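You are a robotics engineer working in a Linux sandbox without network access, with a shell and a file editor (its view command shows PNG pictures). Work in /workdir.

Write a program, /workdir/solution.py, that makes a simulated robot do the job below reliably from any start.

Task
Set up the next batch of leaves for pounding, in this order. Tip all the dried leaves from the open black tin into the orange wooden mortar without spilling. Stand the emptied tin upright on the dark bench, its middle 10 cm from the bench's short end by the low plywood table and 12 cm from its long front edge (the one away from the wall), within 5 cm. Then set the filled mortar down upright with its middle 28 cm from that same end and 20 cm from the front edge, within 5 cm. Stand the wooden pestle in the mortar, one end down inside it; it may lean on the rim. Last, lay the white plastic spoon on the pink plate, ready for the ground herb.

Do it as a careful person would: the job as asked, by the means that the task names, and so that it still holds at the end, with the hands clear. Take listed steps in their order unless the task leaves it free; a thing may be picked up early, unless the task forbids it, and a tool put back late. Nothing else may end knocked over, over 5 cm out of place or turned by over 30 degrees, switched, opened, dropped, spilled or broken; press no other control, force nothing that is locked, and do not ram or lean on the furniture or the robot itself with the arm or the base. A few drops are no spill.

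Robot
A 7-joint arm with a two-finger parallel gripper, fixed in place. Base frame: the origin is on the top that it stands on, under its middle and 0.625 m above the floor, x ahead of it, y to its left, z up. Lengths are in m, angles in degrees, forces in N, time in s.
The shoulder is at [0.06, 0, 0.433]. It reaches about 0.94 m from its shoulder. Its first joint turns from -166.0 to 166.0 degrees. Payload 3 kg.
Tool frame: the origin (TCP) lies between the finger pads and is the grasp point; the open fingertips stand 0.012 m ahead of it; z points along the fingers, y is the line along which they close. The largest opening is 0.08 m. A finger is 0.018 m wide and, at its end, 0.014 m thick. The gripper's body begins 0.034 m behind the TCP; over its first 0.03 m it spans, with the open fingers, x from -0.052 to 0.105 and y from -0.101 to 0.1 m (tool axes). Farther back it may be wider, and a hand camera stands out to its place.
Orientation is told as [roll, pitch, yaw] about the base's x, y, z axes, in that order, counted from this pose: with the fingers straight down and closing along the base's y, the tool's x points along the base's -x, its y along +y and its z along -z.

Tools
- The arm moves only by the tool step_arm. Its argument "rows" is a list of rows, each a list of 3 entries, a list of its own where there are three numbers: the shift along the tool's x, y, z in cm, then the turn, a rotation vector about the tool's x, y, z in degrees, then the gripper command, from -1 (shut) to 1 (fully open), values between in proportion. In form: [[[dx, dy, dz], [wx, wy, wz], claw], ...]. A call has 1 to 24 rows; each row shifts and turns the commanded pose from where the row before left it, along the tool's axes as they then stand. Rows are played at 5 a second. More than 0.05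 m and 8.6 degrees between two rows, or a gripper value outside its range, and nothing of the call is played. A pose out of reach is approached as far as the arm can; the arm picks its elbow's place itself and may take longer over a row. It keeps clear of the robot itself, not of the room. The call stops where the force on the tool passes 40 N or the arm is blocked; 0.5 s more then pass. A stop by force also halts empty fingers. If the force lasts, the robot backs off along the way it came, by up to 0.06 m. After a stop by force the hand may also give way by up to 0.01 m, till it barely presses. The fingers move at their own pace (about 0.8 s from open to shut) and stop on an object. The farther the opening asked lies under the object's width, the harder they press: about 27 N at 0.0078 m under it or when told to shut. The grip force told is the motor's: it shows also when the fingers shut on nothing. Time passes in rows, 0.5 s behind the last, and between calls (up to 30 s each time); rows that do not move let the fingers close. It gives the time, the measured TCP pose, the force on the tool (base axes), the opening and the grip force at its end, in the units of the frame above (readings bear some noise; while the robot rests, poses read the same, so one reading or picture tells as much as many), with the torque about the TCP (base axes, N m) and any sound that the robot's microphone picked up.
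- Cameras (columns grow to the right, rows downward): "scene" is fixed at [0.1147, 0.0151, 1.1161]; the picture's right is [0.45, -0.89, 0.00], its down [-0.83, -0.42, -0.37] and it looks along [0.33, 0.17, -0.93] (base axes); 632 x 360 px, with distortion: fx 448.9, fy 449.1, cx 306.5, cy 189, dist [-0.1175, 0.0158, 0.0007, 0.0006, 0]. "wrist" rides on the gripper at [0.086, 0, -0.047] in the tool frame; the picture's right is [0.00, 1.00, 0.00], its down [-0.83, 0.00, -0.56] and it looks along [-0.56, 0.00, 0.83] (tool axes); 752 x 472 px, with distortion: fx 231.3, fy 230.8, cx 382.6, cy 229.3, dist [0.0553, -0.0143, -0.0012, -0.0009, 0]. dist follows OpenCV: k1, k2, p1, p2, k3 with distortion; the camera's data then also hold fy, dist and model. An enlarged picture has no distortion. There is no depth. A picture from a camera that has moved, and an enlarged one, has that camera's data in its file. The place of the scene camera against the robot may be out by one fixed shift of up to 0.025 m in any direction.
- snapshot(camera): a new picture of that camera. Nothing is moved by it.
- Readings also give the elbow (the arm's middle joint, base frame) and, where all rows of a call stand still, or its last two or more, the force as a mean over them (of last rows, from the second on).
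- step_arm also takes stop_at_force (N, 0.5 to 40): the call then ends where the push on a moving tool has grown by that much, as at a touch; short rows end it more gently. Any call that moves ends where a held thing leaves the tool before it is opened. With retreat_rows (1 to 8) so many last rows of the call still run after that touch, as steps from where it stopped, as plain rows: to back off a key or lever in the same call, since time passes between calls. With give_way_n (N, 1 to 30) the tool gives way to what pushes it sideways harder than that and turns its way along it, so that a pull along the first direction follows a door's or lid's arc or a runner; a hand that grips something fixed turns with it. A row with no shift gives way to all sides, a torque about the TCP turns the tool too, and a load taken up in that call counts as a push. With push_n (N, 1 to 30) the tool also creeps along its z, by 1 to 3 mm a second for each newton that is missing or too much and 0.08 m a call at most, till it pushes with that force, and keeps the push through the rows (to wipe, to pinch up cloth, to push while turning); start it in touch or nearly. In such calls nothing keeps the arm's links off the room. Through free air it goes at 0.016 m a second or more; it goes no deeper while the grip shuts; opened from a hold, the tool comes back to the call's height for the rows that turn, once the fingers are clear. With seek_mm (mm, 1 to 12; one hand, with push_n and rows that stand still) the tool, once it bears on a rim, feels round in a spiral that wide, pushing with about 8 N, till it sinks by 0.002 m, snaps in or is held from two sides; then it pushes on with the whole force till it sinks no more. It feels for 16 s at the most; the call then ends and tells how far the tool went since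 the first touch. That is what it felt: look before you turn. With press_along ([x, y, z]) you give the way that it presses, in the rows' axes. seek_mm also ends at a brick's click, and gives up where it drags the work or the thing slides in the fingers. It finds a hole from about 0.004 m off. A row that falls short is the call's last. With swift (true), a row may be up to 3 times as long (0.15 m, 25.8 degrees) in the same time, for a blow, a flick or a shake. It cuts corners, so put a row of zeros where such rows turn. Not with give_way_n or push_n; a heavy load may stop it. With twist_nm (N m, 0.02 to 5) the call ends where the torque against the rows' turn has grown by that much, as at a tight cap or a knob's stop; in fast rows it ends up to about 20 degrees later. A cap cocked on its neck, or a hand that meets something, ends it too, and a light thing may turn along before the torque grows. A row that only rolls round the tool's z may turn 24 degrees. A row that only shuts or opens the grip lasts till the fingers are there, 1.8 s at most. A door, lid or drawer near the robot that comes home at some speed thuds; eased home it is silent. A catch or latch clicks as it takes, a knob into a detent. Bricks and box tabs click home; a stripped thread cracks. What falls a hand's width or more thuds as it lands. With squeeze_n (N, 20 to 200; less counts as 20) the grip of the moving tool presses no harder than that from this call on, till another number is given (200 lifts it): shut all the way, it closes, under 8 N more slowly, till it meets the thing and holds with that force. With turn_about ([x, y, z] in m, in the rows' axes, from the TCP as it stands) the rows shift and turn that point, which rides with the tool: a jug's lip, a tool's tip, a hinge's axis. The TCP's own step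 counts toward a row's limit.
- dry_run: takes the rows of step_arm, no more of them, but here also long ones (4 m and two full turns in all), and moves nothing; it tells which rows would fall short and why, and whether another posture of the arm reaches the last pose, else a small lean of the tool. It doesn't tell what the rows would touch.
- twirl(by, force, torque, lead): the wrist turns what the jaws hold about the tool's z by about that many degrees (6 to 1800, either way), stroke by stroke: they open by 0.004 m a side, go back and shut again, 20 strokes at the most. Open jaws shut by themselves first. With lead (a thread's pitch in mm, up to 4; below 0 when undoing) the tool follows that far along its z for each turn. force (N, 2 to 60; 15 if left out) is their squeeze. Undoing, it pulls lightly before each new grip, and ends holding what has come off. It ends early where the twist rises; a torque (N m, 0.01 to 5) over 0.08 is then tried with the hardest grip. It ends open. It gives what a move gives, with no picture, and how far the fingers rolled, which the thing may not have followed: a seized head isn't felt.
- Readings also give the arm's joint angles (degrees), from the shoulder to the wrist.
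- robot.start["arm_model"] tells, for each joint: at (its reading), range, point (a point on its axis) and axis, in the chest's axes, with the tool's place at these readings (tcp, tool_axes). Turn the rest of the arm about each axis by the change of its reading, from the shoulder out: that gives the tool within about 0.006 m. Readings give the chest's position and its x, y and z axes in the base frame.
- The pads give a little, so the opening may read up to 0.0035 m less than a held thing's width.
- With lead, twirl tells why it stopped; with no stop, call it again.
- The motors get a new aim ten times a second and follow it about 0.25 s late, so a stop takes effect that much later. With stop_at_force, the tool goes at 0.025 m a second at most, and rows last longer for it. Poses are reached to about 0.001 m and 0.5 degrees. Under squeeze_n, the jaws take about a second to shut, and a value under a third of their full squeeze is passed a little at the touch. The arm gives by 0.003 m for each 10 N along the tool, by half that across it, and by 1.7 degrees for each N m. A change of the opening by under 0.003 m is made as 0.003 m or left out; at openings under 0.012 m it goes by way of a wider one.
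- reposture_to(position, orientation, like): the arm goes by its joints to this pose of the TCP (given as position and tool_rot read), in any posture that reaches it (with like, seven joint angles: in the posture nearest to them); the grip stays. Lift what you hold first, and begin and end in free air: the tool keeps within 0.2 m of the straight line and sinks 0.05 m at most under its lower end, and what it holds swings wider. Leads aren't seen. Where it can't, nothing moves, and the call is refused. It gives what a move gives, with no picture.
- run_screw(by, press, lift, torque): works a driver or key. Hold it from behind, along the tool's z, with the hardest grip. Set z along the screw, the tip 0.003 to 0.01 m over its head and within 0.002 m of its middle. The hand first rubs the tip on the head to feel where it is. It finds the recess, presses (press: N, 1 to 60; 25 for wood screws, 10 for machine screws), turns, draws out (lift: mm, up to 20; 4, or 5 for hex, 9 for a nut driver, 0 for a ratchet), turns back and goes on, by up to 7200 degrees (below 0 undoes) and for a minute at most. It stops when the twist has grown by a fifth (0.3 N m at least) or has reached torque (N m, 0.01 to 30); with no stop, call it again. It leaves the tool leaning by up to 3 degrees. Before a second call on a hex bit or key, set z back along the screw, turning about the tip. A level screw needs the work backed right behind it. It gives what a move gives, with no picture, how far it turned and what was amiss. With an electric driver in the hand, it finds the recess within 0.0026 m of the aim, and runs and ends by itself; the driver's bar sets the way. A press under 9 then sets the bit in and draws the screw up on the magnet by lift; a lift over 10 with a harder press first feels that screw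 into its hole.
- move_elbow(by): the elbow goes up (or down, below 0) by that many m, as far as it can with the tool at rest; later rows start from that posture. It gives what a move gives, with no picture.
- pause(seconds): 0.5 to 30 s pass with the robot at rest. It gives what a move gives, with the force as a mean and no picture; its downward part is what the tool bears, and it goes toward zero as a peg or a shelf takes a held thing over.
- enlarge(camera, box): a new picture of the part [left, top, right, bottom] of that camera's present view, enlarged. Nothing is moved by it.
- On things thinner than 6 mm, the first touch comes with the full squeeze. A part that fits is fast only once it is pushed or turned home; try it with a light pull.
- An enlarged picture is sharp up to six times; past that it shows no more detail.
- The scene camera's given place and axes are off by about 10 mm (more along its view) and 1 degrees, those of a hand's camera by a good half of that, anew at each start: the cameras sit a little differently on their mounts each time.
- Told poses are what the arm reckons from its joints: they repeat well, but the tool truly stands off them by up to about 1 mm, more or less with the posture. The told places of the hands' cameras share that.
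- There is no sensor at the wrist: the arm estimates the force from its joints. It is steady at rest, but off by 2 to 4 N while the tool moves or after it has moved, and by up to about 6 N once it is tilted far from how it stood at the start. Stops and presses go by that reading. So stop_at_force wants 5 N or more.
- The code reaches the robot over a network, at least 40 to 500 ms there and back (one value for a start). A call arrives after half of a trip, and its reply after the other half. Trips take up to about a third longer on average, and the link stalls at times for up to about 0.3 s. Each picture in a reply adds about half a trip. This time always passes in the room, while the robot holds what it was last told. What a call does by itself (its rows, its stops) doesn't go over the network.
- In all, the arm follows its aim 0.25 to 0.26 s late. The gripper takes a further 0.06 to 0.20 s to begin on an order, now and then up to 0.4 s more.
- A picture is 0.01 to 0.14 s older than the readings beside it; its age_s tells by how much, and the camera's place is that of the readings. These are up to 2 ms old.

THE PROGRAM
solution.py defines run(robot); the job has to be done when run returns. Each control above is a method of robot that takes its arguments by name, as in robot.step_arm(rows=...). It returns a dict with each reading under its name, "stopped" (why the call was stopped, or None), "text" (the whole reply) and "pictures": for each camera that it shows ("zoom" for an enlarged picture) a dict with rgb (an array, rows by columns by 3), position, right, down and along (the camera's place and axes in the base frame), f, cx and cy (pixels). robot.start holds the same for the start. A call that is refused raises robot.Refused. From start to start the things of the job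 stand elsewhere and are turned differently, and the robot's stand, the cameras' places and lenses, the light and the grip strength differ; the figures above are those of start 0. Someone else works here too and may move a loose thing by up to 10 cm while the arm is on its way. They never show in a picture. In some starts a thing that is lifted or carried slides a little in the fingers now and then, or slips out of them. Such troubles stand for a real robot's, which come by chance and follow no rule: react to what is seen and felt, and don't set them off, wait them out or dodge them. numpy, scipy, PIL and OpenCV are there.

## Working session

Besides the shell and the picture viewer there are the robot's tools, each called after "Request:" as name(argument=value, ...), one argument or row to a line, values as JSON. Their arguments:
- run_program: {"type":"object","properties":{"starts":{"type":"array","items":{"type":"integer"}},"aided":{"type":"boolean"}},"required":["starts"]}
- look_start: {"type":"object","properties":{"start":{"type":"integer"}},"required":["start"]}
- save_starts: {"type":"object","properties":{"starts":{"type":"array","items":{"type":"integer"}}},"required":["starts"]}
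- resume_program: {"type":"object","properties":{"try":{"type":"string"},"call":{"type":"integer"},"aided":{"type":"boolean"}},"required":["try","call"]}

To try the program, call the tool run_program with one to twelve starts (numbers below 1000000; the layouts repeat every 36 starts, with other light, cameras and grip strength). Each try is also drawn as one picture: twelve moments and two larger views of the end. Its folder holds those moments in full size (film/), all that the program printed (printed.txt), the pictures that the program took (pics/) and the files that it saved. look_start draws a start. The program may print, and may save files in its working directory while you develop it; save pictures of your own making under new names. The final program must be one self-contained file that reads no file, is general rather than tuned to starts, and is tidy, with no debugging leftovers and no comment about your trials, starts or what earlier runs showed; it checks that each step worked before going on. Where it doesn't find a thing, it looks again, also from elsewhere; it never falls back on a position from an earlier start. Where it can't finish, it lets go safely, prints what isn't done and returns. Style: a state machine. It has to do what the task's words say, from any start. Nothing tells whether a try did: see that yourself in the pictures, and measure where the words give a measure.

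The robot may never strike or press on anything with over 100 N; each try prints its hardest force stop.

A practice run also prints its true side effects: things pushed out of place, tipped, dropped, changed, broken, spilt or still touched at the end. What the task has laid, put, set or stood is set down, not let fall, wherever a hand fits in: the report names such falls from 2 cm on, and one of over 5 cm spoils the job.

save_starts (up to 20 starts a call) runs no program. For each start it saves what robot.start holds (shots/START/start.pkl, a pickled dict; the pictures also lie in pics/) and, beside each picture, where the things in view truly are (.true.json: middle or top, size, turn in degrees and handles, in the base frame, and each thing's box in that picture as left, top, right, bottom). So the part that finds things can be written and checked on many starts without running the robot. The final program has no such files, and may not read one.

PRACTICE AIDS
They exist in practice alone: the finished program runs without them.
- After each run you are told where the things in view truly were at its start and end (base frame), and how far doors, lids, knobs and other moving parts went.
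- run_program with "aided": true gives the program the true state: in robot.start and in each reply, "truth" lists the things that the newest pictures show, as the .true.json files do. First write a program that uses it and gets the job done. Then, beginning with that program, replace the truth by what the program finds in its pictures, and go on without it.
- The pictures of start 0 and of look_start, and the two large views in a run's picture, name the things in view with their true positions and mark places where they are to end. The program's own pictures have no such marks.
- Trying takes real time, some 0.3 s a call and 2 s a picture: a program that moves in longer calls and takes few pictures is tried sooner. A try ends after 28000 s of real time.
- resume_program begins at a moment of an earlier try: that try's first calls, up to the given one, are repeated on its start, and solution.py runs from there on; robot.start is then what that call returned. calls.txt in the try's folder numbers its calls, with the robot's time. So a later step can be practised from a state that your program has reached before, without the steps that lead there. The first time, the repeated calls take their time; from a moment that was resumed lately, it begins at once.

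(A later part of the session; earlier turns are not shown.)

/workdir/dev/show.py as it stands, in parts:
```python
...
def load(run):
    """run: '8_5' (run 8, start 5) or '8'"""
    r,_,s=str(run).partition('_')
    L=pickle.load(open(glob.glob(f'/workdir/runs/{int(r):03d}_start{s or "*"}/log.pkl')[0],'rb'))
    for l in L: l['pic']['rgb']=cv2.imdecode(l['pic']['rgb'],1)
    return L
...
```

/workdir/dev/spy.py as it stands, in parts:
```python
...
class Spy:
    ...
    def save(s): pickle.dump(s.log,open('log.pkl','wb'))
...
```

View /workdir/dev/m1.png

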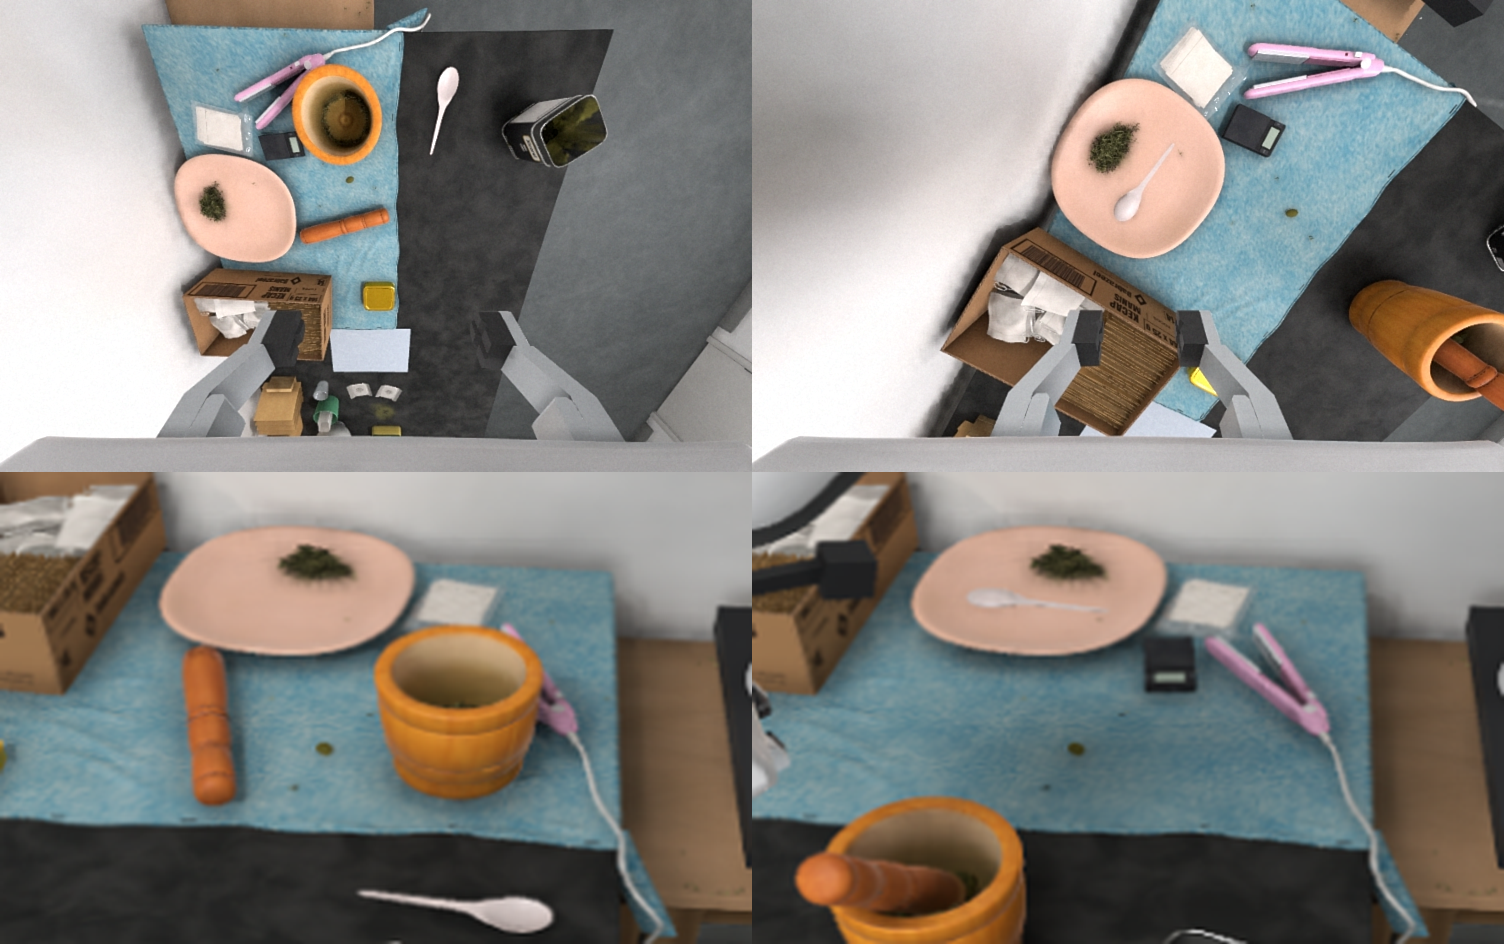

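Request:
run_program(
  starts=[212,213,214,215,216,217,218,219,220,221,222,223],
  aided=false,
)

```text
start 212: the program ran to its end; ended at 295 s after 149 calls; force stops 0; side effects: none; picture: runs/021_start212/film.png
truly, at the start (base frame, m): dried leaf tin middle [0.501, 0.452, 0.181], turned 7.0 degrees; wooden mortar middle [0.376, 0.154, 0.181], turned 180.0 degrees; bench front strip top [0.88, 0.445, 0.124], turned 180.0 degrees; wooden pestle middle [0.577, 0.137, 0.141], turned -74.0 degrees; mortar top [0.376, 0.154, 0.151], turned 180.0 degrees; plastic spoon middle [0.345, 0.33, 0.126], turned 124.0 degrees; pink plate middle [0.55, -0.075, 0.136], turned 173.0 degrees
truly, at the end (base frame, m): dried leaf tin middle [0.353, 0.456, 0.181], turned 70.0 degrees; wooden mortar middle [0.536, 0.374, 0.18], turned 149.0 degrees; bench front strip top [0.88, 0.445, 0.124], turned 180.0 degrees; wooden pestle middle [0.554, 0.349, 0.238], turned 130.0 degrees; plastic spoon middle [0.552, -0.06, 0.131], turned -37.0 degrees; pink plate middle [0.55, -0.075, 0.136], turned 173.0 degrees; lid middle [0.77, 0.21, 0.134], turned 180.0 degrees
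truly, parts that move: sealer jaw turns from 15 (shut) to 0 (open) degrees: 14.7 at the start, 14.7 to 14.7 on the way, 14.7 at the end; scale power key slides from 0 (shut) to 1 (open) mm: -0 at the start, -0 to -0 on the way, -0 at the end; scale tare key slides from 0 (shut) to 1 (open) mm: -0 at the start, -0 to -0 on the way, -0 at the end; sealer power key slides from 0 (shut) to 2 (open) mm: -0 at the start, -0 to -0 on the way, -0 at the end
The job is done.

start 213: the program ran to its end; ended at 292 s after 147 calls; force stops 0; side effects: none; picture: runs/021_start213/film.png
truly, at the start (base frame, m): dried leaf tin middle [0.484, 0.49, 0.181], turned -92.0 degrees; wooden mortar middle [0.376, 0.154, 0.181], turned 180.0 degrees; bench front strip top [0.88, 0.445, 0.124], turned 180.0 degrees; wooden pestle middle [0.577, 0.137, 0.141], turned -74.0 degrees; mortar top [0.376, 0.154, 0.151], turned 180.0 degrees; plastic spoon middle [0.384, 0.299, 0.126], turned 61.0 degrees; pink plate middle [0.55, -0.075, 0.136], turned 173.0 degrees; scale power key middle [0.435, 0.058, 0.137], slid to -0.0 (shut 0.0, open 0.001)
truly, at the end (base frame, m): dried leaf tin middle [0.352, 0.454, 0.181], turned -20.0 degrees; wooden mortar middle [0.535, 0.374, 0.18], turned 150.0 degrees; bench front strip top [0.88, 0.445, 0.124], turned 180.0 degrees; wooden pestle middle [0.558, 0.351, 0.239], turned 145.0 degrees; plastic spoon middle [0.552, -0.063, 0.131], turned -35.0 degrees; pink plate middle [0.55, -0.075, 0.136], turned 173.0 degrees; lid middle [0.77, 0.21, 0.134], turned 180.0 degrees
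truly, parts that move: scale power key slides from 0 (shut) to 1 (open) mm: -0 at the start, -0 to -0 on the way, -0 at the end; scale tare key slides from 0 (shut) to 1 (open) mm: -0 at the start, -0 to -0 on the way, -0 at the end; sealer jaw turns from 15 (shut) to 0 (open) degrees: 14.7 at the start, 14.7 to 14.7 on the way, 14.7 at the end; sealer power key slides from 0 (shut) to 2 (open) mm: -0 at the start, -0 to -0 on the way, -0 at the end
The job is done.

start 214: the program ran to its end; ended at 348 s after 170 calls; force stops 0; side effects: none; picture: runs/021_start214/film.png
truly, at the start (base frame, m): dried leaf tin middle [0.644, 0.328, 0.181], turned 176.0 degrees; wooden mortar middle [0.376, 0.154, 0.181], turned 180.0 degrees; bench front strip top [0.88, 0.445, 0.124], turned 180.0 degrees; wooden pestle middle [0.577, 0.137, 0.141], turned -74.0 degrees; mortar top [0.376, 0.154, 0.151], turned 180.0 degrees; plastic spoon middle [0.43, 0.358, 0.126], turned -101.0 degrees; pink plate middle [0.55, -0.075, 0.136], turned 173.0 degrees
truly, at the end (base frame, m): dried leaf tin middle [0.351, 0.455, 0.181], turned -130.0 degrees; wooden mortar middle [0.533, 0.374, 0.18], turned 144.0 degrees; bench front strip top [0.88, 0.445, 0.124], turned 180.0 degrees; wooden pestle middle [0.551, 0.348, 0.238], turned 123.0 degrees; mortar top [0.533, 0.374, 0.15], turned 144.0 degrees; plastic spoon middle [0.554, -0.063, 0.131], turned 176.0 degrees; pink plate middle [0.55, -0.075, 0.136], turned 173.0 degrees; lid middle [0.77, 0.21, 0.134], turned 180.0 degrees
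truly, parts that move: sealer jaw turns from 15 (shut) to 0 (open) degrees: 14.7 at the start, 14.7 to 14.7 on the way, 14.7 at the end; scale power key slides from 0 (shut) to 1 (open) mm: -0 at the start, -0 to -0 on the way, -0 at the end; scale tare key slides from 0 (shut) to 1 (open) mm: -0 at the start, -0 to -0 on the way, -0 at the end; sealer power key slides from 0 (shut) to 2 (open) mm: -0 at the start, -0 to -0 on the way, -0 at the end
take_tin: the arm was stopped: stopped in row 8: the held thing left the tool; the commanded pose is now the measured one
The job is done.

start 215: the program ran to its end; ended at 290 s after 148 calls; force stops 0; side effects: none; picture: runs/021_start215/film.png
truly, at the start (base frame, m): dried leaf tin middle [0.694, 0.459, 0.181], turned 49.0 degrees; wooden mortar middle [0.376, 0.154, 0.181], turned 180.0 degrees; bench front strip top [0.88, 0.445, 0.124], turned 180.0 degrees; wooden pestle middle [0.577, 0.137, 0.141], turned -74.0 degrees; mortar top [0.376, 0.154, 0.151], turned 180.0 degrees; plastic spoon middle [0.36, 0.277, 0.126], turned -7.0 degrees; pink plate middle [0.55, -0.075, 0.136], turned 173.0 degrees; scale tare key middle [0.399, 0.053, 0.137], slid to -0.0 (shut 0.0, open 0.001)
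truly, at the end (base frame, m): dried leaf tin middle [0.351, 0.454, 0.181], turned -160.0 degrees; wooden mortar middle [0.535, 0.374, 0.18], turned 146.0 degrees; bench front strip top [0.88, 0.445, 0.124], turned 180.0 degrees; wooden pestle middle [0.562, 0.355, 0.241], turned 147.0 degrees; plastic spoon middle [0.55, -0.062, 0.131], turned 145.0 degrees; pink plate middle [0.55, -0.075, 0.136], turned 173.0 degrees; lid middle [0.77, 0.21, 0.134], turned 180.0 degrees
truly, parts that move: scale tare key slides from 0 (shut) to 1 (open) mm: -0 at the start, -0 to -0 on the way, -0 at the end; sealer power key slides from 0 (shut) to 2 (open) mm: -0 at the start, -0 to -0 on the way, -0 at the end; sealer jaw turns from 15 (shut) to 0 (open) degrees: 14.7 at the start, 14.7 to 14.7 on the way, 14.7 at the end; scale power key slides from 0 (shut) to 1 (open) mm: -0 at the start, -0 to -0 on the way, -0 at the end
The job is done.

start 216: the program ran to its end; ended at 287 s after 146 calls; force stops 0; side effects: none; picture: runs/021_start216/film.png
truly, at the start (base frame, m): dried leaf tin middle [0.433, 0.366, 0.181], turned -26.0 degrees; wooden mortar middle [0.376, 0.154, 0.181], turned 180.0 degrees; bench front strip top [0.88, 0.445, 0.124], turned 180.0 degrees; wooden pestle middle [0.577, 0.137, 0.141], turned -74.0 degrees; mortar top [0.376, 0.154, 0.151], turned 180.0 degrees; plastic spoon middle [0.325, 0.301, 0.126], turned -84.0 degrees; pink plate middle [0.55, -0.075, 0.136], turned 173.0 degrees; sealer jaw middle [0.351, 0.043, 0.135], turned to 14.7 degrees (shut 15.0, open 0.0); pocket scale middle [0.42, 0.032, 0.132], turned -173.0 degrees; heat sealer middle [0.319, 0.052, 0.135], turned -66.0 degrees
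truly, at the end (base frame, m): dried leaf tin middle [0.35, 0.45, 0.181], turned -20.0 degrees; wooden mortar middle [0.535, 0.369, 0.18], turned 152.0 degrees; bench front strip top [0.88, 0.445, 0.124], turned 180.0 degrees; wooden pestle middle [0.557, 0.343, 0.241], turned 141.0 degrees; plastic spoon middle [0.552, -0.066, 0.131], turned 142.0 degrees; pink plate middle [0.551, -0.075, 0.136], turned 173.0 degrees; lid middle [0.77, 0.21, 0.134], turned 180.0 degrees; sealed sachet middle [0.719, 0.035, 0.172], turned 176.0 degrees
truly, parts that move: sealer jaw turns from 15 (shut) to 0 (open) degrees: 14.7 at the start, 14.7 to 14.7 on the way, 14.7 at the end; scale power key slides from 0 (shut) to 1 (open) mm: -0 at the start, -0 to -0 on the way, -0 at the end; scale tare key slides from 0 (shut) to 1 (open) mm: -0 at the start, -0 to -0 on the way, -0 at the end; sealer power key slides from 0 (shut) to 2 (open) mm: -0 at the start, -0 to -0 on the way, -0 at the end
The job is done.

start 217: the program ran to its end; ended at 274 s after 148 calls; force stops 0; side effects: none; picture: runs/021_start217/film.png
truly, at the start (base frame, m): dried leaf tin middle [0.618, 0.407, 0.181], turned -152.0 degrees; wooden mortar middle [0.376, 0.154, 0.181], turned 180.0 degrees; bench front strip top [0.88, 0.445, 0.124], turned 180.0 degrees; wooden pestle middle [0.577, 0.137, 0.141], turned -74.0 degrees; plastic spoon middle [0.36, 0.295, 0.126], turned -43.0 degrees; pink plate middle [0.55, -0.075, 0.136], turned 173.0 degrees
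truly, at the end (base frame, m): dried leaf tin middle [0.351, 0.452, 0.181], turned -110.0 degrees; wooden mortar middle [0.535, 0.37, 0.18], turned 151.0 degrees; bench front strip top [0.88, 0.445, 0.124], turned 180.0 degrees; wooden pestle middle [0.561, 0.348, 0.243], turned 145.0 degrees; plastic spoon middle [0.549, -0.063, 0.131], turned 145.0 degrees; pink plate middle [0.55, -0.075, 0.136], turned 173.0 degrees; lid middle [0.77, 0.21, 0.134], turned 180.0 degrees; sealed sachet middle [0.715, 0.035, 0.171], turned 176.0 degrees; sealed sachet middle [0.719, 0.035, 0.172], turned 176.0 degrees
truly, parts that move: sealer jaw turns from 15 (shut) to 0 (open) degrees: 14.7 at the start, 14.7 to 14.7 on the way, 14.7 at the end; scale power key slides from 0 (shut) to 1 (open) mm: -0 at the start, -0 to -0 on the way, -0 at the end; scale tare key slides from 0 (shut) to 1 (open) mm: -0 at the start, -0 to -0 on the way, -0 at the end; sealer power key slides from 0 (shut) to 2 (open) mm: -0 at the start, -0 to -0 on the way, -0 at the end
The job is done.

start 218: the program ran to its end; ended at 319 s after 147 calls; force stops 0; side effects: none; picture: runs/021_start218/film.png
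truly, at the start (base frame, m): dried leaf tin middle [0.412, 0.426, 0.181], turned -170.0 degrees; wooden mortar middle [0.376, 0.154, 0.181], turned 180.0 degrees; bench front strip top [0.88, 0.445, 0.124], turned 180.0 degrees; wooden pestle middle [0.577, 0.137, 0.141], turned -74.0 degrees; mortar top [0.376, 0.154, 0.151], turned 180.0 degrees; plastic spoon middle [0.35, 0.319, 0.126], turned 36.0 degrees; pink plate middle [0.55, -0.075, 0.136], turned 173.0 degrees
truly, at the end (base frame, m): dried leaf tin middle [0.361, 0.456, 0.181], turned 160.0 degrees; wooden mortar middle [0.536, 0.373, 0.18], turned 157.0 degrees; wooden pestle middle [0.561, 0.35, 0.244], turned 147.0 degrees; mortar top [0.536, 0.373, 0.15], turned 157.0 degrees; plastic spoon middle [0.552, -0.062, 0.131], turned 175.0 degrees; pink plate middle [0.55, -0.075, 0.136], turned 173.0 degrees; lid middle [0.77, 0.21, 0.134], turned 180.0 degrees
truly, parts that move: sealer jaw turns from 15 (shut) to 0 (open) degrees: 14.7 at the start, 14.7 to 14.7 on the way, 14.7 at the end; scale power key slides from 0 (shut) to 1 (open) mm: -0 at the start, -0 to -0 on the way, -0 at the end; scale tare key slides from 0 (shut) to 1 (open) mm: -0 at the start, -0 to -0 on the way, -0 at the end; sealer power key slides from 0 (shut) to 2 (open) mm: -0 at the start, -0 to -0 on the way, -0 at the end
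The job is done.

start 219: the program ran to its end; ended at 282 s after 147 calls; force stops 0; side effects: none; picture: runs/021_start219/film.png
truly, at the start (base frame, m): dried leaf tin middle [0.434, 0.452, 0.181], turned -160.0 degrees; wooden mortar middle [0.376, 0.154, 0.181], turned 180.0 degrees; bench front strip top [0.88, 0.445, 0.124], turned 180.0 degrees; wooden pestle middle [0.577, 0.137, 0.141], turned -74.0 degrees; mortar top [0.376, 0.154, 0.151], turned 180.0 degrees; plastic spoon middle [0.346, 0.323, 0.126], turned -63.0 degrees; pink plate middle [0.55, -0.075, 0.136], turned 173.0 degrees
truly, at the end (base frame, m): dried leaf tin middle [0.352, 0.453, 0.181], turned -110.0 degrees; wooden mortar middle [0.534, 0.374, 0.18], turned 147.0 degrees; wooden pestle middle [0.561, 0.355, 0.239], turned 148.0 degrees; plastic spoon middle [0.55, -0.061, 0.131], turned 146.0 degrees; pink plate middle [0.55, -0.075, 0.136], turned 173.0 degrees; lid middle [0.77, 0.21, 0.134], turned 180.0 degrees
truly, parts that move: sealer power key slides from 0 (shut) to 2 (open) mm: -0 at the start, -0 to -0 on the way, -0 at the end; sealer jaw turns from 15 (shut) to 0 (open) degrees: 14.7 at the start, 14.7 to 14.7 on the way, 14.7 at the end; scale power key slides from 0 (shut) to 1 (open) mm: -0 at the start, -0 to -0 on the way, -0 at the end; scale tare key slides from 0 (shut) to 1 (open) mm: -0 at the start, -0 to -0 on the way, -0 at the end
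The job is done.

start 220: the program ran to its end; ended at 309 s after 148 calls; force stops 0; side effects: none; picture: runs/021_start220/film.png
truly, at the start (base frame, m): dried leaf tin middle [0.538, 0.365, 0.181], turned -120.0 degrees; wooden mortar middle [0.376, 0.154, 0.181], turned 180.0 degrees; bench front strip top [0.88, 0.445, 0.124], turned 180.0 degrees; wooden pestle middle [0.577, 0.137, 0.141], turned -74.0 degrees; plastic spoon middle [0.374, 0.303, 0.126], turned -42.0 degrees; pink plate middle [0.55, -0.075, 0.136], turned 173.0 degrees
truly, at the end (base frame, m): dried leaf tin middle [0.351, 0.453, 0.181], turned -130.0 degrees; wooden mortar middle [0.545, 0.372, 0.18], turned 150.0 degrees; bench front strip top [0.88, 0.445, 0.124], turned 180.0 degrees; wooden pestle middle [0.564, 0.348, 0.237], turned 141.0 degrees; plastic spoon middle [0.551, -0.063, 0.131], turned 146.0 degrees; pink plate middle [0.55, -0.075, 0.136], turned 173.0 degrees; lid middle [0.77, 0.21, 0.134], turned 180.0 degrees; sealed sachet middle [0.719, 0.035, 0.172], turned 176.0 degrees
truly, parts that move: sealer jaw turns from 15 (shut) to 0 (open) degrees: 14.7 at the start, 14.7 to 14.7 on the way, 14.7 at the end; scale power key slides from 0 (shut) to 1 (open) mm: -0 at the start, -0 to -0 on the way, -0 at the end; scale tare key slides from 0 (shut) to 1 (open) mm: -0 at the start, -0 to -0 on the way, -0 at the end; sealer power key slides from 0 (shut) to 2 (open) mm: -0 at the start, -0 to -0 on the way, -0 at the end
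The job is done.

start 221: the program ran to its end; ended at 287 s after 148 calls; force stops 0; side effects: none; picture: runs/021_start221/film.png
truly, at the start (base frame, m): dried leaf tin middle [0.539, 0.431, 0.181], turned -79.0 degrees; wooden mortar middle [0.376, 0.154, 0.181], turned 180.0 degrees; bench front strip top [0.88, 0.445, 0.124], turned 180.0 degrees; wooden pestle middle [0.577, 0.137, 0.141], turned -74.0 degrees; mortar top [0.376, 0.154, 0.151], turned 180.0 degrees; plastic spoon middle [0.421, 0.475, 0.126], turned 89.0 degrees; pink plate middle [0.55, -0.075, 0.136], turned 173.0 degrees; scale tare key middle [0.399, 0.053, 0.137], slid to -0.0 (shut 0.0, open 0.001); sealer jaw middle [0.351, 0.043, 0.135], turned to 14.7 degrees (shut 15.0, open 0.0); heat sealer middle [0.319, 0.052, 0.135], turned -66.0 degrees; pocket scale middle [0.42, 0.032, 0.132], turned -173.0 degrees
truly, at the end (base frame, m): dried leaf tin middle [0.349, 0.445, 0.181], turned -40.0 degrees; wooden mortar middle [0.535, 0.375, 0.18], turned 147.0 degrees; bench front strip top [0.88, 0.445, 0.124], turned 180.0 degrees; wooden pestle middle [0.544, 0.345, 0.237], turned 110.0 degrees; plastic spoon middle [0.549, -0.061, 0.131], turned -6.0 degrees; pink plate middle [0.55, -0.075, 0.136], turned 173.0 degrees; lid middle [0.77, 0.21, 0.134], turned 180.0 degrees
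truly, parts that move: scale tare key slides from 0 (shut) to 1 (open) mm: -0 at the start, -0 to -0 on the way, -0 at the end; sealer jaw turns from 15 (shut) to 0 (open) degrees: 14.7 at the start, 14.7 to 14.7 on the way, 14.7 at the end; scale power key slides from 0 (shut) to 1 (open) mm: -0 at the start, -0 to -0 on the way, -0 at the end; sealer power key slides from 0 (shut) to 2 (open) mm: -0 at the start, -0 to -0 on the way, -0 at the end
The job is done.

start 222: the program ran to its end; ended at 293 s after 148 calls; force stops 0; side effects: none; picture: runs/021_start222/film.png
truly, at the start (base frame, m): dried leaf tin middle [0.467, 0.53, 0.181], turned 76.0 degrees; wooden mortar middle [0.376, 0.154, 0.181], turned 180.0 degrees; bench front strip top [0.88, 0.445, 0.124], turned 180.0 degrees; wooden pestle middle [0.577, 0.137, 0.141], turned -74.0 degrees; mortar top [0.376, 0.154, 0.151], turned 180.0 degrees; plastic spoon middle [0.414, 0.309, 0.126], turned 72.0 degrees; pink plate middle [0.55, -0.075, 0.136], turned 173.0 degrees; scale power key middle [0.435, 0.058, 0.137], slid to -0.0 (shut 0.0, open 0.001); pocket scale middle [0.42, 0.032, 0.132], turned -173.0 degrees; scale tare key middle [0.399, 0.053, 0.137], slid to -0.0 (shut 0.0, open 0.001); filter bag pack middle [0.396, -0.072, 0.129], turned 168.0 degrees
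truly, at the end (base frame, m): dried leaf tin middle [0.353, 0.455, 0.181], turned 180.0 degrees; wooden mortar middle [0.535, 0.374, 0.18], turned 147.0 degrees; wooden pestle middle [0.56, 0.358, 0.236], turned 149.0 degrees; mortar top [0.535, 0.374, 0.15], turned 147.0 degrees; plastic spoon middle [0.551, -0.06, 0.131], turned -36.0 degrees; pink plate middle [0.55, -0.075, 0.136], turned 173.0 degrees; lid middle [0.77, 0.21, 0.134], turned 180.0 degrees
truly, parts that move: scale power key slides from 0 (shut) to 1 (open) mm: -0 at the start, -0 to -0 on the way, -0 at the end; scale tare key slides from 0 (shut) to 1 (open) mm: -0 at the start, -0 to -0 on the way, -0 at the end; sealer power key slides from 0 (shut) to 2 (open) mm: -0 at the start, -0 to -0 on the way, -0 at the end; sealer jaw turns from 15 (shut) to 0 (open) degrees: 14.7 at the start, 14.7 to 14.7 on the way, 14.7 at the end
The job is done.

start 223: the program ran to its end; ended at 316 s after 164 calls; force stops 0; side effects: none; picture: runs/021_start223/film.png
truly, at the start (base frame, m): dried leaf tin middle [0.64, 0.436, 0.181], turned -116.0 degrees; wooden mortar middle [0.376, 0.154, 0.181], turned 180.0 degrees; bench front strip top [0.88, 0.445, 0.124], turned 180.0 degrees; wooden pestle middle [0.577, 0.137, 0.141], turned -74.0 degrees; plastic spoon middle [0.437, 0.343, 0.126], turned -92.0 degrees; pink plate middle [0.55, -0.075, 0.136], turned 173.0 degrees
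truly, at the end (base frame, m): dried leaf tin middle [0.351, 0.457, 0.181], turned 20.0 degrees; wooden mortar middle [0.545, 0.377, 0.18], turned 146.0 degrees; bench front strip top [0.88, 0.445, 0.124], turned 180.0 degrees; wooden pestle middle [0.571, 0.36, 0.238], turned 144.0 degrees; plastic spoon middle [0.556, -0.061, 0.131], turned -5.0 degrees; pink plate middle [0.55, -0.075, 0.136], turned 173.0 degrees; lid middle [0.77, 0.21, 0.134], turned 180.0 degrees
truly, parts that move: sealer jaw turns from 15 (shut) to 0 (open) degrees: 14.7 at the start, 14.7 to 14.7 on the way, 14.7 at the end; scale power key slides from 0 (shut) to 1 (open) mm: -0 at the start, -0 to -0 on the way, -0 at the end; scale tare key slides from 0 (shut) to 1 (open) mm: -0 at the start, -0 to -0 on the way, -0 at the end; sealer power key slides from 0 (shut) to 2 (open) mm: -0 at the start, -0 to -0 on the way, -0 at the end
take_pestle: the arm was stopped: stopped in row 5: the held thing left the tool; the commanded pose is now the measured one
The job is done.
```

Request:
run_program(
  starts=[224,225,226,227,228,229,230,231,232,233,234,235],
  aided=false,
)

```text
start 224: the program ran to its end; ended at 369 s after 181 calls; force stops 0; side effects: none; picture: runs/022_start224/film.png
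truly, at the start (base frame, m): dried leaf tin middle [0.545, 0.383, 0.181], turned -70.0 degrees; wooden mortar middle [0.376, 0.154, 0.181], turned 180.0 degrees; bench front strip top [0.88, 0.445, 0.124], turned 180.0 degrees; wooden pestle middle [0.577, 0.137, 0.141], turned -74.0 degrees; mortar top [0.376, 0.154, 0.151], turned 180.0 degrees; plastic spoon middle [0.355, 0.275, 0.126], turned 3.0 degrees; pink plate middle [0.55, -0.075, 0.136], turned 173.0 degrees
truly, at the end (base frame, m): dried leaf tin middle [0.354, 0.455, 0.181], turned -20.0 degrees; wooden mortar middle [0.535, 0.372, 0.18], turned 121.0 degrees; wooden pestle middle [0.557, 0.353, 0.235], turned 147.0 degrees; mortar top [0.535, 0.372, 0.15], turned 121.0 degrees; plastic spoon middle [0.55, -0.061, 0.131], turned 174.0 degrees; pink plate middle [0.55, -0.075, 0.136], turned 173.0 degrees; lid middle [0.77, 0.21, 0.134], turned 180.0 degrees
truly, parts that move: scale power key slides from 0 (shut) to 1 (open) mm: -0 at the start, -0 to -0 on the way, -0 at the end; scale tare key slides from 0 (shut) to 1 (open) mm: -0 at the start, -0 to -0 on the way, -0 at the end; sealer jaw turns from 15 (shut) to 0 (open) degrees: 14.7 at the start, 14.7 to 14.7 on the way, 14.7 at the end; sealer power key slides from 0 (shut) to 2 (open) mm: -0 at the start, -0 to -0 on the way, -0 at the end
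take_pestle: the arm was stopped: stopped in row 5: the held thing left the tool; the commanded pose is now the measured one
take_pestle: the arm was stopped: stopped in row 6: the held thing left the tool; the commanded pose is now the measured one
The job is done.

start 225: the program ran to its end; ended at 270 s after 149 calls; force stops 0; side effects: none; picture: runs/022_start225/film.png
truly, at the start (base frame, m): dried leaf tin middle [0.713, 0.362, 0.181], turned 79.0 degrees; wooden mortar middle [0.376, 0.154, 0.181], turned 180.0 degrees; bench front strip top [0.88, 0.445, 0.124], turned 180.0 degrees; wooden pestle middle [0.577, 0.137, 0.141], turned -74.0 degrees; plastic spoon middle [0.386, 0.293, 0.126], turned -49.0 degrees; pink plate middle [0.55, -0.075, 0.136], turned 173.0 degrees
truly, at the end (base frame, m): dried leaf tin middle [0.354, 0.456, 0.181], turned 160.0 degrees; wooden mortar middle [0.543, 0.374, 0.18], turned 122.0 degrees; wooden pestle middle [0.563, 0.355, 0.234], turned 142.0 degrees; mortar top [0.543, 0.374, 0.15], turned 122.0 degrees; plastic spoon middle [0.552, -0.063, 0.131], turned -33.0 degrees; pink plate middle [0.55, -0.075, 0.136], turned 173.0 degrees; lid middle [0.77, 0.21, 0.134], turned 180.0 degrees; scale power key middle [0.435, 0.058, 0.137], slid to -0.0 (shut 0.0, open 0.001); scale tare key middle [0.399, 0.053, 0.137], slid to -0.0 (shut 0.0, open 0.001); sealer power key middle [0.298, 0.082, 0.145], slid to -0.0 (shut 0.0, open 0.002)
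truly, parts that move: sealer jaw turns from 15 (shut) to 0 (open) degrees: 14.7 at the start, 14.7 to 14.7 on the way, 14.7 at the end; scale power key slides from 0 (shut) to 1 (open) mm: -0 at the start, -0 to -0 on the way, -0 at the end; scale tare key slides from 0 (shut) to 1 (open) mm: -0 at the start, -0 to -0 on the way, -0 at the end; sealer power key slides from 0 (shut) to 2 (open) mm: -0 at the start, -0 to -0 on the way, -0 at the end
The job is done.

start 226: the program ran to its end; ended at 284 s after 148 calls; force stops 0; side effects: none; picture: runs/022_start226/film.png
truly, at the start (base frame, m): dried leaf tin middle [0.672, 0.479, 0.181], turned -35.0 degrees; wooden mortar middle [0.376, 0.154, 0.181], turned -180.0 degrees; bench front strip top [0.88, 0.445, 0.124], turned -180.0 degrees; wooden pestle middle [0.577, 0.137, 0.141], turned -74.0 degrees; mortar top [0.376, 0.154, 0.151], turned -180.0 degrees; plastic spoon middle [0.358, 0.316, 0.126], turned -120.0 degrees; pink plate middle [0.55, -0.075, 0.136], turned 173.0 degrees; scale tare key middle [0.399, 0.053, 0.137], slid to -0.0 (shut 0.0, open 0.001); sealer jaw middle [0.351, 0.044, 0.135], turned to 14.7 degrees (shut 15.0, open 0.0); sealer power key middle [0.298, 0.082, 0.145], slid to -0.0 (shut 0.0, open 0.002); pocket scale middle [0.42, 0.032, 0.132], turned -173.0 degrees; heat sealer middle [0.319, 0.052, 0.135], turned -66.0 degrees; filter bag pack middle [0.396, -0.072, 0.129], turned 168.0 degrees
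truly, at the end (base frame, m): dried leaf tin middle [0.353, 0.454, 0.181], turned 110.0 degrees; wooden mortar middle [0.536, 0.373, 0.18], turned 155.0 degrees; bench front strip top [0.88, 0.445, 0.124], turned -180.0 degrees; wooden pestle middle [0.56, 0.349, 0.241], turned 140.0 degrees; mortar top [0.536, 0.373, 0.15], turned 155.0 degrees; plastic spoon middle [0.553, -0.065, 0.131], turned 145.0 degrees; pink plate middle [0.551, -0.075, 0.136], turned 173.0 degrees; lid middle [0.77, 0.21, 0.134], turned -180.0 degrees; scale power key middle [0.435, 0.058, 0.137], slid to -0.0 (shut 0.0, open 0.001); scale tare key middle [0.399, 0.053, 0.137], slid to -0.0 (shut 0.0, open 0.001); sealer power key middle [0.298, 0.082, 0.145], slid to -0.0 (shut 0.0, open 0.002)
truly, parts that move: scale tare key slides from 0 (shut) to 1 (open) mm: -0 at the start, -0 to -0 on the way, -0 at the end; sealer jaw turns from 15 (shut) to 0 (open) degrees: 14.7 at the start, 14.7 to 14.7 on the way, 14.7 at the end; sealer power key slides from 0 (shut) to 2 (open) mm: -0 at the start, -0 to -0 on the way, -0 at the end; scale power key slides from 0 (shut) to 1 (open) mm: -0 at the start, -0 to -0 on the way, -0 at the end
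The job is done.

start 227: the program ran to its end; ended at 329 s after 171 calls; force stops 0; side effects: none; picture: runs/022_start227/film.png
truly, at the start (base frame, m): dried leaf tin middle [0.731, 0.374, 0.181], turned 128.0 degrees; wooden mortar middle [0.376, 0.154, 0.181], turned 180.0 degrees; bench front strip top [0.88, 0.445, 0.124], turned 180.0 degrees; wooden pestle middle [0.577, 0.137, 0.141], turned -74.0 degrees; mortar top [0.376, 0.154, 0.151], turned 180.0 degrees; plastic spoon middle [0.418, 0.311, 0.126], turned -90.0 degrees; pink plate middle [0.55, -0.075, 0.136], turned 173.0 degrees; scale power key middle [0.435, 0.058, 0.137], slid to -0.0 (shut 0.0, open 0.001); scale tare key middle [0.399, 0.053, 0.137], slid to -0.0 (shut 0.0, open 0.001); pocket scale middle [0.42, 0.032, 0.132], turned -173.0 degrees; sealer jaw middle [0.351, 0.043, 0.135], turned to 14.7 degrees (shut 15.0, open 0.0); filter bag pack middle [0.396, -0.072, 0.129], turned 168.0 degrees; stacked drawstring tea bag middle [0.732, -0.09, 0.204], turned 178.0 degrees; sealer power key middle [0.298, 0.082, 0.145], slid to -0.0 (shut 0.0, open 0.002); heat sealer middle [0.319, 0.052, 0.135], turned -66.0 degrees; sealed sachet middle [0.715, 0.035, 0.171], turned 176.0 degrees
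truly, at the end (base frame, m): dried leaf tin middle [0.351, 0.453, 0.181], turned 160.0 degrees; wooden mortar middle [0.534, 0.372, 0.18], turned 119.0 degrees; bench front strip top [0.88, 0.445, 0.124], turned 180.0 degrees; wooden pestle middle [0.556, 0.352, 0.235], turned 143.0 degrees; plastic spoon middle [0.551, -0.064, 0.131], turned 145.0 degrees; pink plate middle [0.55, -0.075, 0.136], turned 173.0 degrees; lid middle [0.77, 0.21, 0.134], turned 180.0 degrees
truly, parts that move: scale power key slides from 0 (shut) to 1 (open) mm: -0 at the start, -0 to -0 on the way, -0 at the end; scale tare key slides from 0 (shut) to 1 (open) mm: -0 at the start, -0 to -0 on the way, -0 at the end; sealer jaw turns from 15 (shut) to 0 (open) degrees: 14.7 at the start, 14.7 to 14.7 on the way, 14.7 at the end; sealer power key slides from 0 (shut) to 2 (open) mm: -0 at the start, -0 to -0 on the way, -0 at the end
The job is done.

start 228: the program ran to its end; ended at 295 s after 145 calls; force stops 0; side effects: none; picture: runs/022_start228/film.png
truly, at the start (base frame, m): dried leaf tin middle [0.612, 0.421, 0.181], turned -143.0 degrees; wooden mortar middle [0.376, 0.154, 0.181], turned 180.0 degrees; bench front strip top [0.88, 0.445, 0.124], turned 180.0 degrees; wooden pestle middle [0.577, 0.137, 0.141], turned -74.0 degrees; mortar top [0.376, 0.154, 0.151], turned 180.0 degrees; plastic spoon middle [0.369, 0.302, 0.126], turned -110.0 degrees; pink plate middle [0.55, -0.075, 0.136], turned 173.0 degrees; scale power key middle [0.435, 0.058, 0.137], slid to -0.0 (shut 0.0, open 0.001); scale tare key middle [0.399, 0.053, 0.137], slid to -0.0 (shut 0.0, open 0.001); pocket scale middle [0.42, 0.032, 0.132], turned -173.0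 degrees; sealer jaw middle [0.351, 0.043, 0.135], turned to 14.7 degrees (shut 15.0, open 0.0); filter bag pack middle [0.396, -0.072, 0.129], turned 168.0 degrees; sealer power key middle [0.298, 0.082, 0.145], slid to -0.0 (shut 0.0, open 0.002); heat sealer middle [0.319, 0.052, 0.135], turned -66.0 degrees
truly, at the end (base frame, m): dried leaf tin middle [0.353, 0.454, 0.181], turned -110.0 degrees; wooden mortar middle [0.536, 0.373, 0.18], turned 150.0 degrees; bench front strip top [0.88, 0.445, 0.124], turned 180.0 degrees; wooden pestle middle [0.56, 0.349, 0.242], turned 135.0 degrees; mortar top [0.536, 0.373, 0.15], turned 150.0 degrees; plastic spoon middle [0.552, -0.049, 0.131], turned 145.0 degrees; pink plate middle [0.55, -0.075, 0.136], turned 173.0 degrees; lid middle [0.77, 0.21, 0.134], turned 180.0 degrees; sealed sachet middle [0.715, 0.035, 0.171], turned 176.0 degrees; sealed sachet middle [0.719, 0.035, 0.172], turned 176.0 degrees
truly, parts that move: scale power key slides from 0 (shut) to 1 (open) mm: -0 at the start, -0 to -0 on the way, -0 at the end; scale tare key slides from 0 (shut) to 1 (open) mm: -0 at the start, -0 to -0 on the way, -0 at the end; sealer jaw turns from 15 (shut) to 0 (open) degrees: 14.7 at the start, 14.7 to 14.7 on the way, 14.7 at the end; sealer power key slides from 0 (shut) to 2 (open) mm: -0 at the start, -0 to -0 on the way, -0 at the end
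The job is done.

start 229: the program ran to its end; ended at 300 s after 146 calls; force stops 0; side effects: none; picture: runs/022_start229/film.png
truly, at the start (base frame, m): dried leaf tin middle [0.451, 0.354, 0.181], turned -176.0 degrees; wooden mortar middle [0.376, 0.154, 0.181], turned 180.0 degrees; bench front strip top [0.88, 0.445, 0.124], turned 180.0 degrees; wooden pestle middle [0.577, 0.137, 0.141], turned -74.0 degrees; mortar top [0.376, 0.154, 0.151], turned 180.0 degrees; plastic spoon middle [0.36, 0.312, 0.126], turned -81.0 degrees; pink plate middle [0.55, -0.075, 0.136], turned 173.0 degrees
truly, at the end (base frame, m): dried leaf tin middle [0.353, 0.453, 0.181], turned 160.0 degrees; wooden mortar middle [0.545, 0.372, 0.18], turned 123.0 degrees; wooden pestle middle [0.568, 0.354, 0.236], turned 146.0 degrees; mortar top [0.545, 0.372, 0.15], turned 123.0 degrees; plastic spoon middle [0.543, -0.057, 0.131], turned 145.0 degrees; pink plate middle [0.55, -0.075, 0.136], turned 173.0 degrees; lid middle [0.77, 0.21, 0.134], turned 180.0 degrees; sealed sachet middle [0.719, 0.035, 0.172], turned 176.0 degrees
truly, parts that move: sealer power key slides from 0 (shut) to 2 (open) mm: -0 at the start, -0 to -0 on the way, -0 at the end; sealer jaw turns from 15 (shut) to 0 (open) degrees: 14.7 at the start, 14.7 to 14.7 on the way, 14.7 at the end; scale power key slides from 0 (shut) to 1 (open) mm: -0 at the start, -0 to -0 on the way, -0 at the end; scale tare key slides from 0 (shut) to 1 (open) mm: -0 at the start, -0 to -0 on the way, -0 at the end
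The job is done.

start 230: the program ran to its end; ended at 285 s after 146 calls; force stops 0; side effects: none; picture: runs/022_start230/film.png
truly, at the start (base frame, m): dried leaf tin middle [0.547, 0.375, 0.181], turned 159.0 degrees; wooden mortar middle [0.376, 0.154, 0.181], turned 180.0 degrees; bench front strip top [0.88, 0.445, 0.124], turned 180.0 degrees; wooden pestle middle [0.577, 0.137, 0.141], turned -74.0 degrees; mortar top [0.376, 0.154, 0.151], turned 180.0 degrees; plastic spoon middle [0.399, 0.3, 0.126], turned 112.0 degrees; pink plate middle [0.55, -0.075, 0.136], turned 173.0 degrees; filter bag pack middle [0.396, -0.072, 0.129], turned 168.0 degrees; sealer jaw middle [0.351, 0.043, 0.135], turned to 14.7 degrees (shut 15.0, open 0.0); pocket scale middle [0.42, 0.032, 0.132], turned -173.0 degrees; heat sealer middle [0.319, 0.052, 0.135], turned -66.0 degrees; sealer power key middle [0.298, 0.082, 0.145], slid to -0.0 (shut 0.0, open 0.002)
truly, at the end (base frame, m): dried leaf tin middle [0.351, 0.453, 0.181], turned 140.0 degrees; wooden mortar middle [0.543, 0.371, 0.18], turned 124.0 degrees; wooden pestle middle [0.568, 0.352, 0.237], turned 146.0 degrees; plastic spoon middle [0.532, -0.061, 0.131], turned 174.0 degrees; pink plate middle [0.55, -0.075, 0.136], turned 173.0 degrees; lid middle [0.77, 0.21, 0.134], turned 180.0 degrees; sealed sachet middle [0.715, 0.035, 0.171], turned 176.0 degrees; sealed sachet middle [0.719, 0.035, 0.172], turned 176.0 degrees
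truly, parts that move: sealer jaw turns from 15 (shut) to 0 (open) degrees: 14.7 at the start, 14.7 to 14.7 on the way, 14.7 at the end; sealer power key slides from 0 (shut) to 2 (open) mm: -0 at the start, -0 to -0 on the way, -0 at the end; scale power key slides from 0 (shut) to 1 (open) mm: -0 at the start, -0 to -0 on the way, -0 at the end; scale tare key slides from 0 (shut) to 1 (open) mm: -0 at the start, -0 to -0 on the way, -0 at the end
The job is done.

start 231: the program ran to its end; ended at 285 s after 149 calls; force stops 0; side effects: none; picture: runs/022_start231/film.png
truly, at the start (base frame, m): dried leaf tin middle [0.604, 0.462, 0.181], turned -160.0 degrees; wooden mortar middle [0.376, 0.154, 0.181], turned 180.0 degrees; bench front strip top [0.88, 0.445, 0.124], turned 180.0 degrees; wooden pestle middle [0.577, 0.137, 0.141], turned -74.0 degrees; mortar top [0.376, 0.154, 0.151], turned 180.0 degrees; plastic spoon middle [0.365, 0.322, 0.126], turned 29.0 degrees; pink plate middle [0.55, -0.075, 0.136], turned 173.0 degrees
truly, at the end (base frame, m): dried leaf tin middle [0.36, 0.458, 0.181], turned -110.0 degrees; wooden mortar middle [0.537, 0.374, 0.18], turned 149.0 degrees; wooden pestle middle [0.563, 0.352, 0.243], turned 140.0 degrees; mortar top [0.537, 0.374, 0.15], turned 149.0 degrees; plastic spoon middle [0.55, -0.061, 0.131], turned -34.0 degrees; pink plate middle [0.551, -0.075, 0.136], turned 173.0 degrees; lid middle [0.77, 0.21, 0.134], turned 180.0 degrees; scale power key middle [0.435, 0.058, 0.137], slid to -0.0 (shut 0.0, open 0.001); scale tare key middle [0.399, 0.053, 0.137], slid to -0.0 (shut 0.0, open 0.001); sealer power key middle [0.298, 0.082, 0.145], slid to -0.0 (shut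 0.0, open 0.002)
truly, parts that move: sealer jaw turns from 15 (shut) to 0 (open) degrees: 14.7 at the start, 14.7 to 14.7 on the way, 14.7 at the end; scale power key slides from 0 (shut) to 1 (open) mm: -0 at the start, -0 to -0 on the way, -0 at the end; scale tare key slides from 0 (shut) to 1 (open) mm: -0 at the start, -0 to -0 on the way, -0 at the end; sealer power key slides from 0 (shut) to 2 (open) mm: -0 at the start, -0 to -0 on the way, -0 at the end
The job is done.

start 232: the program ran to its end; ended at 273 s after 146 calls; force stops 0; side effects: none; picture: runs/022_start232/film.png
truly, at the start (base frame, m): dried leaf tin middle [0.441, 0.447, 0.181], turned 157.0 degrees; wooden mortar middle [0.376, 0.154, 0.181], turned -180.0 degrees; bench front strip top [0.88, 0.445, 0.124], turned -180.0 degrees; wooden pestle middle [0.577, 0.137, 0.141], turned -74.0 degrees; mortar top [0.376, 0.154, 0.151], turned -180.0 degrees; plastic spoon middle [0.356, 0.288, 0.126], turned -143.0 degrees; pink plate middle [0.55, -0.075, 0.136], turned 173.0 degrees; filter bag pack middle [0.396, -0.072, 0.129], turned 168.0 degrees; pocket scale middle [0.42, 0.032, 0.132], turned -173.0 degrees; scale tare key middle [0.399, 0.053, 0.137], slid to -0.0 (shut 0.0, open 0.001); sealer jaw middle [0.351, 0.044, 0.135], turned to 14.7 degrees (shut 15.0, open 0.0); scale power key middle [0.435, 0.058, 0.137], slid to -0.0 (shut 0.0, open 0.001); heat sealer middle [0.319, 0.052, 0.135], turned -66.0 degrees; sealer power key middle [0.298, 0.082, 0.145], slid to -0.0 (shut 0.0, open 0.002)
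truly, at the end (base frame, m): dried leaf tin middle [0.353, 0.452, 0.181], turned 160.0 degrees; wooden mortar middle [0.534, 0.372, 0.18], turned 150.0 degrees; wooden pestle middle [0.557, 0.351, 0.238], turned 141.0 degrees; mortar top [0.534, 0.372, 0.15], turned 150.0 degrees; plastic spoon middle [0.549, -0.064, 0.131], turned -5.0 degrees; pink plate middle [0.551, -0.075, 0.136], turned 173.0 degrees; lid middle [0.77, 0.21, 0.134], turned -180.0 degrees
truly, parts that move: scale tare key slides from 0 (shut) to 1 (open) mm: -0 at the start, -0 to -0 on the way, -0 at the end; sealer jaw turns from 15 (shut) to 0 (open) degrees: 14.7 at the start, 14.7 to 14.7 on the way, 14.7 at the end; scale power key slides from 0 (shut) to 1 (open) mm: -0 at the start, -0 to -0 on the way, -0 at the end; sealer power key slides from 0 (shut) to 2 (open) mm: -0 at the start, -0 to -0 on the way, -0 at the end
The job is done.

start 233: the program ran to its end; ended at 280 s after 150 calls; force stops 0; side effects: none; picture: runs/022_start233/film.png
truly, at the start (base frame, m): dried leaf tin middle [0.644, 0.495, 0.181], turned -168.0 degrees; wooden mortar middle [0.376, 0.154, 0.181], turned 180.0 degrees; bench front strip top [0.88, 0.445, 0.124], turned 180.0 degrees; wooden pestle middle [0.577, 0.137, 0.141], turned -74.0 degrees; mortar top [0.376, 0.154, 0.151], turned 180.0 degrees; plastic spoon middle [0.391, 0.28, 0.126], turned 180.0 degrees; pink plate middle [0.55, -0.075, 0.136], turned 173.0 degrees
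truly, at the end (base frame, m): dried leaf tin middle [0.352, 0.454, 0.181], turned -110.0 degrees; wooden mortar middle [0.534, 0.375, 0.18], turned 148.0 degrees; wooden pestle middle [0.558, 0.355, 0.238], turned 147.0 degrees; plastic spoon middle [0.549, -0.061, 0.131], turned -35.0 degrees; pink plate middle [0.551, -0.075, 0.136], turned 173.0 degrees; lid middle [0.77, 0.21, 0.134], turned 180.0 degrees
truly, parts that move: sealer jaw turns from 15 (shut) to 0 (open) degrees: 14.7 at the start, 14.7 to 14.7 on the way, 14.7 at the end; scale power key slides from 0 (shut) to 1 (open) mm: -0 at the start, -0 to -0 on the way, -0 at the end; scale tare key slides from 0 (shut) to 1 (open) mm: -0 at the start, -0 to -0 on the way, -0 at the end; sealer power key slides from 0 (shut) to 2 (open) mm: -0 at the start, -0 to -0 on the way, -0 at the end
The job is done.

start 234: the program ran to its end; ended at 310 s after 147 calls; force stops 0; side effects: none; picture: runs/022_start234/film.png
truly, at the start (base frame, m): dried leaf tin middle [0.692, 0.507, 0.181], turned -162.0 degrees; wooden mortar middle [0.376, 0.154, 0.181], turned -180.0 degrees; bench front strip top [0.88, 0.445, 0.124], turned -180.0 degrees; wooden pestle middle [0.577, 0.137, 0.141], turned -74.0 degrees; mortar top [0.376, 0.154, 0.151], turned -180.0 degrees; plastic spoon middle [0.389, 0.301, 0.126], turned -117.0 degrees; pink plate middle [0.55, -0.075, 0.136], turned 173.0 degrees; filter bag pack middle [0.396, -0.072, 0.129], turned 168.0 degrees; pocket scale middle [0.42, 0.032, 0.132], turned -173.0 degrees; scale tare key middle [0.399, 0.053, 0.137], slid to -0.0 (shut 0.0, open 0.001); sealer jaw middle [0.351, 0.044, 0.135], turned to 14.7 degrees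 (shut 15.0, open 0.0); heat sealer middle [0.319, 0.052, 0.135], turned -66.0 degrees; sealer power key middle [0.298, 0.082, 0.145], slid to -0.0 (shut 0.0, open 0.002)
truly, at the end (base frame, m): dried leaf tin middle [0.351, 0.452, 0.181], turned -110.0 degrees; wooden mortar middle [0.535, 0.373, 0.18], turned 150.0 degrees; bench front strip top [0.88, 0.445, 0.124], turned -180.0 degrees; wooden pestle middle [0.557, 0.346, 0.242], turned 133.0 degrees; plastic spoon middle [0.548, -0.061, 0.131], turned 145.0 degrees; pink plate middle [0.551, -0.075, 0.136], turned 173.0 degrees; lid middle [0.77, 0.21, 0.134], turned -180.0 degrees; sealed sachet middle [0.715, 0.035, 0.171], turned 176.0 degrees
truly, parts that move: scale tare key slides from 0 (shut) to 1 (open) mm: -0 at the start, -0 to -0 on the way, -0 at the end; sealer jaw turns from 15 (shut) to 0 (open) degrees: 14.7 at the start, 14.7 to 14.7 on the way, 14.7 at the end; sealer power key slides from 0 (shut) to 2 (open) mm: -0 at the start, -0 to -0 on the way, -0 at the end; scale power key slides from 0 (shut) to 1 (open) mm: -0 at the start, -0 to -0 on the way, -0 at the end
The job is done.

start 235: the program ran to its end; ended at 299 s after 150 calls; force stops 0; side effects: none; picture: runs/022_start235/film.png
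truly, at the start (base frame, m): dried leaf tin middle [0.645, 0.472, 0.181], turned -6.0 degrees; wooden mortar middle [0.455, 0.17, 0.181], turned 88.0 degrees; bench front strip top [0.88, 0.445, 0.124], turned 180.0 degrees; wooden pestle middle [0.577, 0.137, 0.141], turned -74.0 degrees; mortar top [0.455, 0.17, 0.151], turned 88.0 degrees; plastic spoon middle [0.393, 0.302, 0.126], turned -38.0 degrees; pink plate middle [0.55, -0.075, 0.136], turned 173.0 degrees
truly, at the end (base frame, m): dried leaf tin middle [0.351, 0.455, 0.181], turned 70.0 degrees; wooden mortar middle [0.535, 0.375, 0.18], turned 64.0 degrees; bench front strip top [0.88, 0.445, 0.124], turned 180.0 degrees; wooden pestle middle [0.562, 0.356, 0.24], turned 144.0 degrees; mortar top [0.535, 0.375, 0.15], turned 64.0 degrees; plastic spoon middle [0.551, -0.062, 0.131], turned -35.0 degrees; pink plate middle [0.55, -0.075, 0.136], turned 173.0 degrees; lid middle [0.77, 0.21, 0.134], turned 180.0 degrees; scale power key middle [0.435, 0.058, 0.137], slid to -0.0 (shut 0.0, open 0.001); scale tare key middle [0.399, 0.053, 0.137], slid to -0.0 (shut 0.0, open 0.001); sealer power key middle [0.298, 0.082, 0.145], slid to -0.0 (shut 0.0, open 0.002)
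truly, parts that move: scale tare key slides from 0 (shut) to 1 (open) mm: -0 at the start, -0 to -0 on the way, -0 at the end; sealer power key slides from 0 (shut) to 2 (open) mm: -0 at the start, -0 to -0 on the way, -0 at the end; sealer jaw turns from 15 (shut) to 0 (open) degrees: 14.7 at the start, 14.7 to 14.7 on the way, 14.7 at the end; scale power key slides from 0 (shut) to 1 (open) mm: -0 at the start, -0 to -0 on the way, -0 at the end
The job is done.
```

```bash
cd /workdir; cmp solution.py runs/022_start235/solution.py && cmp solution.py runs/020_start200/solution.py && echo same; grep -h "" runs/02[012]_*/printed.txt | cut -c1-40 | sort | uniq -c; python - <<'EOF'
from PIL import Image, ImageDraw
import glob, json, numpy as np
def crop(f,p,half):
    j=json.load(open(f[:-4]+'.json'))
    d=np.array(p)-j['position']; z=d@np.array(j['along'])
    u=j['cx']+j['f']*(d@np.array(j['right']))/z; v=j['cy']+j['f']*(d@np.array(j['down']))/z
    return Image.open(f).convert('RGB').crop((int(u-half),int(v-half),int(u+half),int(v+half))).resize((150,150),Image.LANCZOS)
runs=sorted(glob.glob('runs/02[012]_*'))
W=Image.new('RGB',(1800,900))
for k,r in enumerate(runs):
    f=sorted(glob.glob(r+'/pics/*wrist*.png'))
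    x,y=300*(k%6),150*(k//6)
    W.paste(crop(f[-2],(.353,.455,.2),55),(x,y)); W.paste(crop(f[-1],(.537,.373,.2),80),(x+150,y))
    ImageDraw.Draw(W).text((x+2,y+2),r[-3:],fill=(255,255,0))
W.save('dev/m1.png')
EOF
```

```text
same
     36 The job is done.
      1 lay_spoon: the arm was stopped: stopped 
      3 take_pestle: the arm was stopped: stoppe
      3 take_tin: the arm was stopped: stopped i
```

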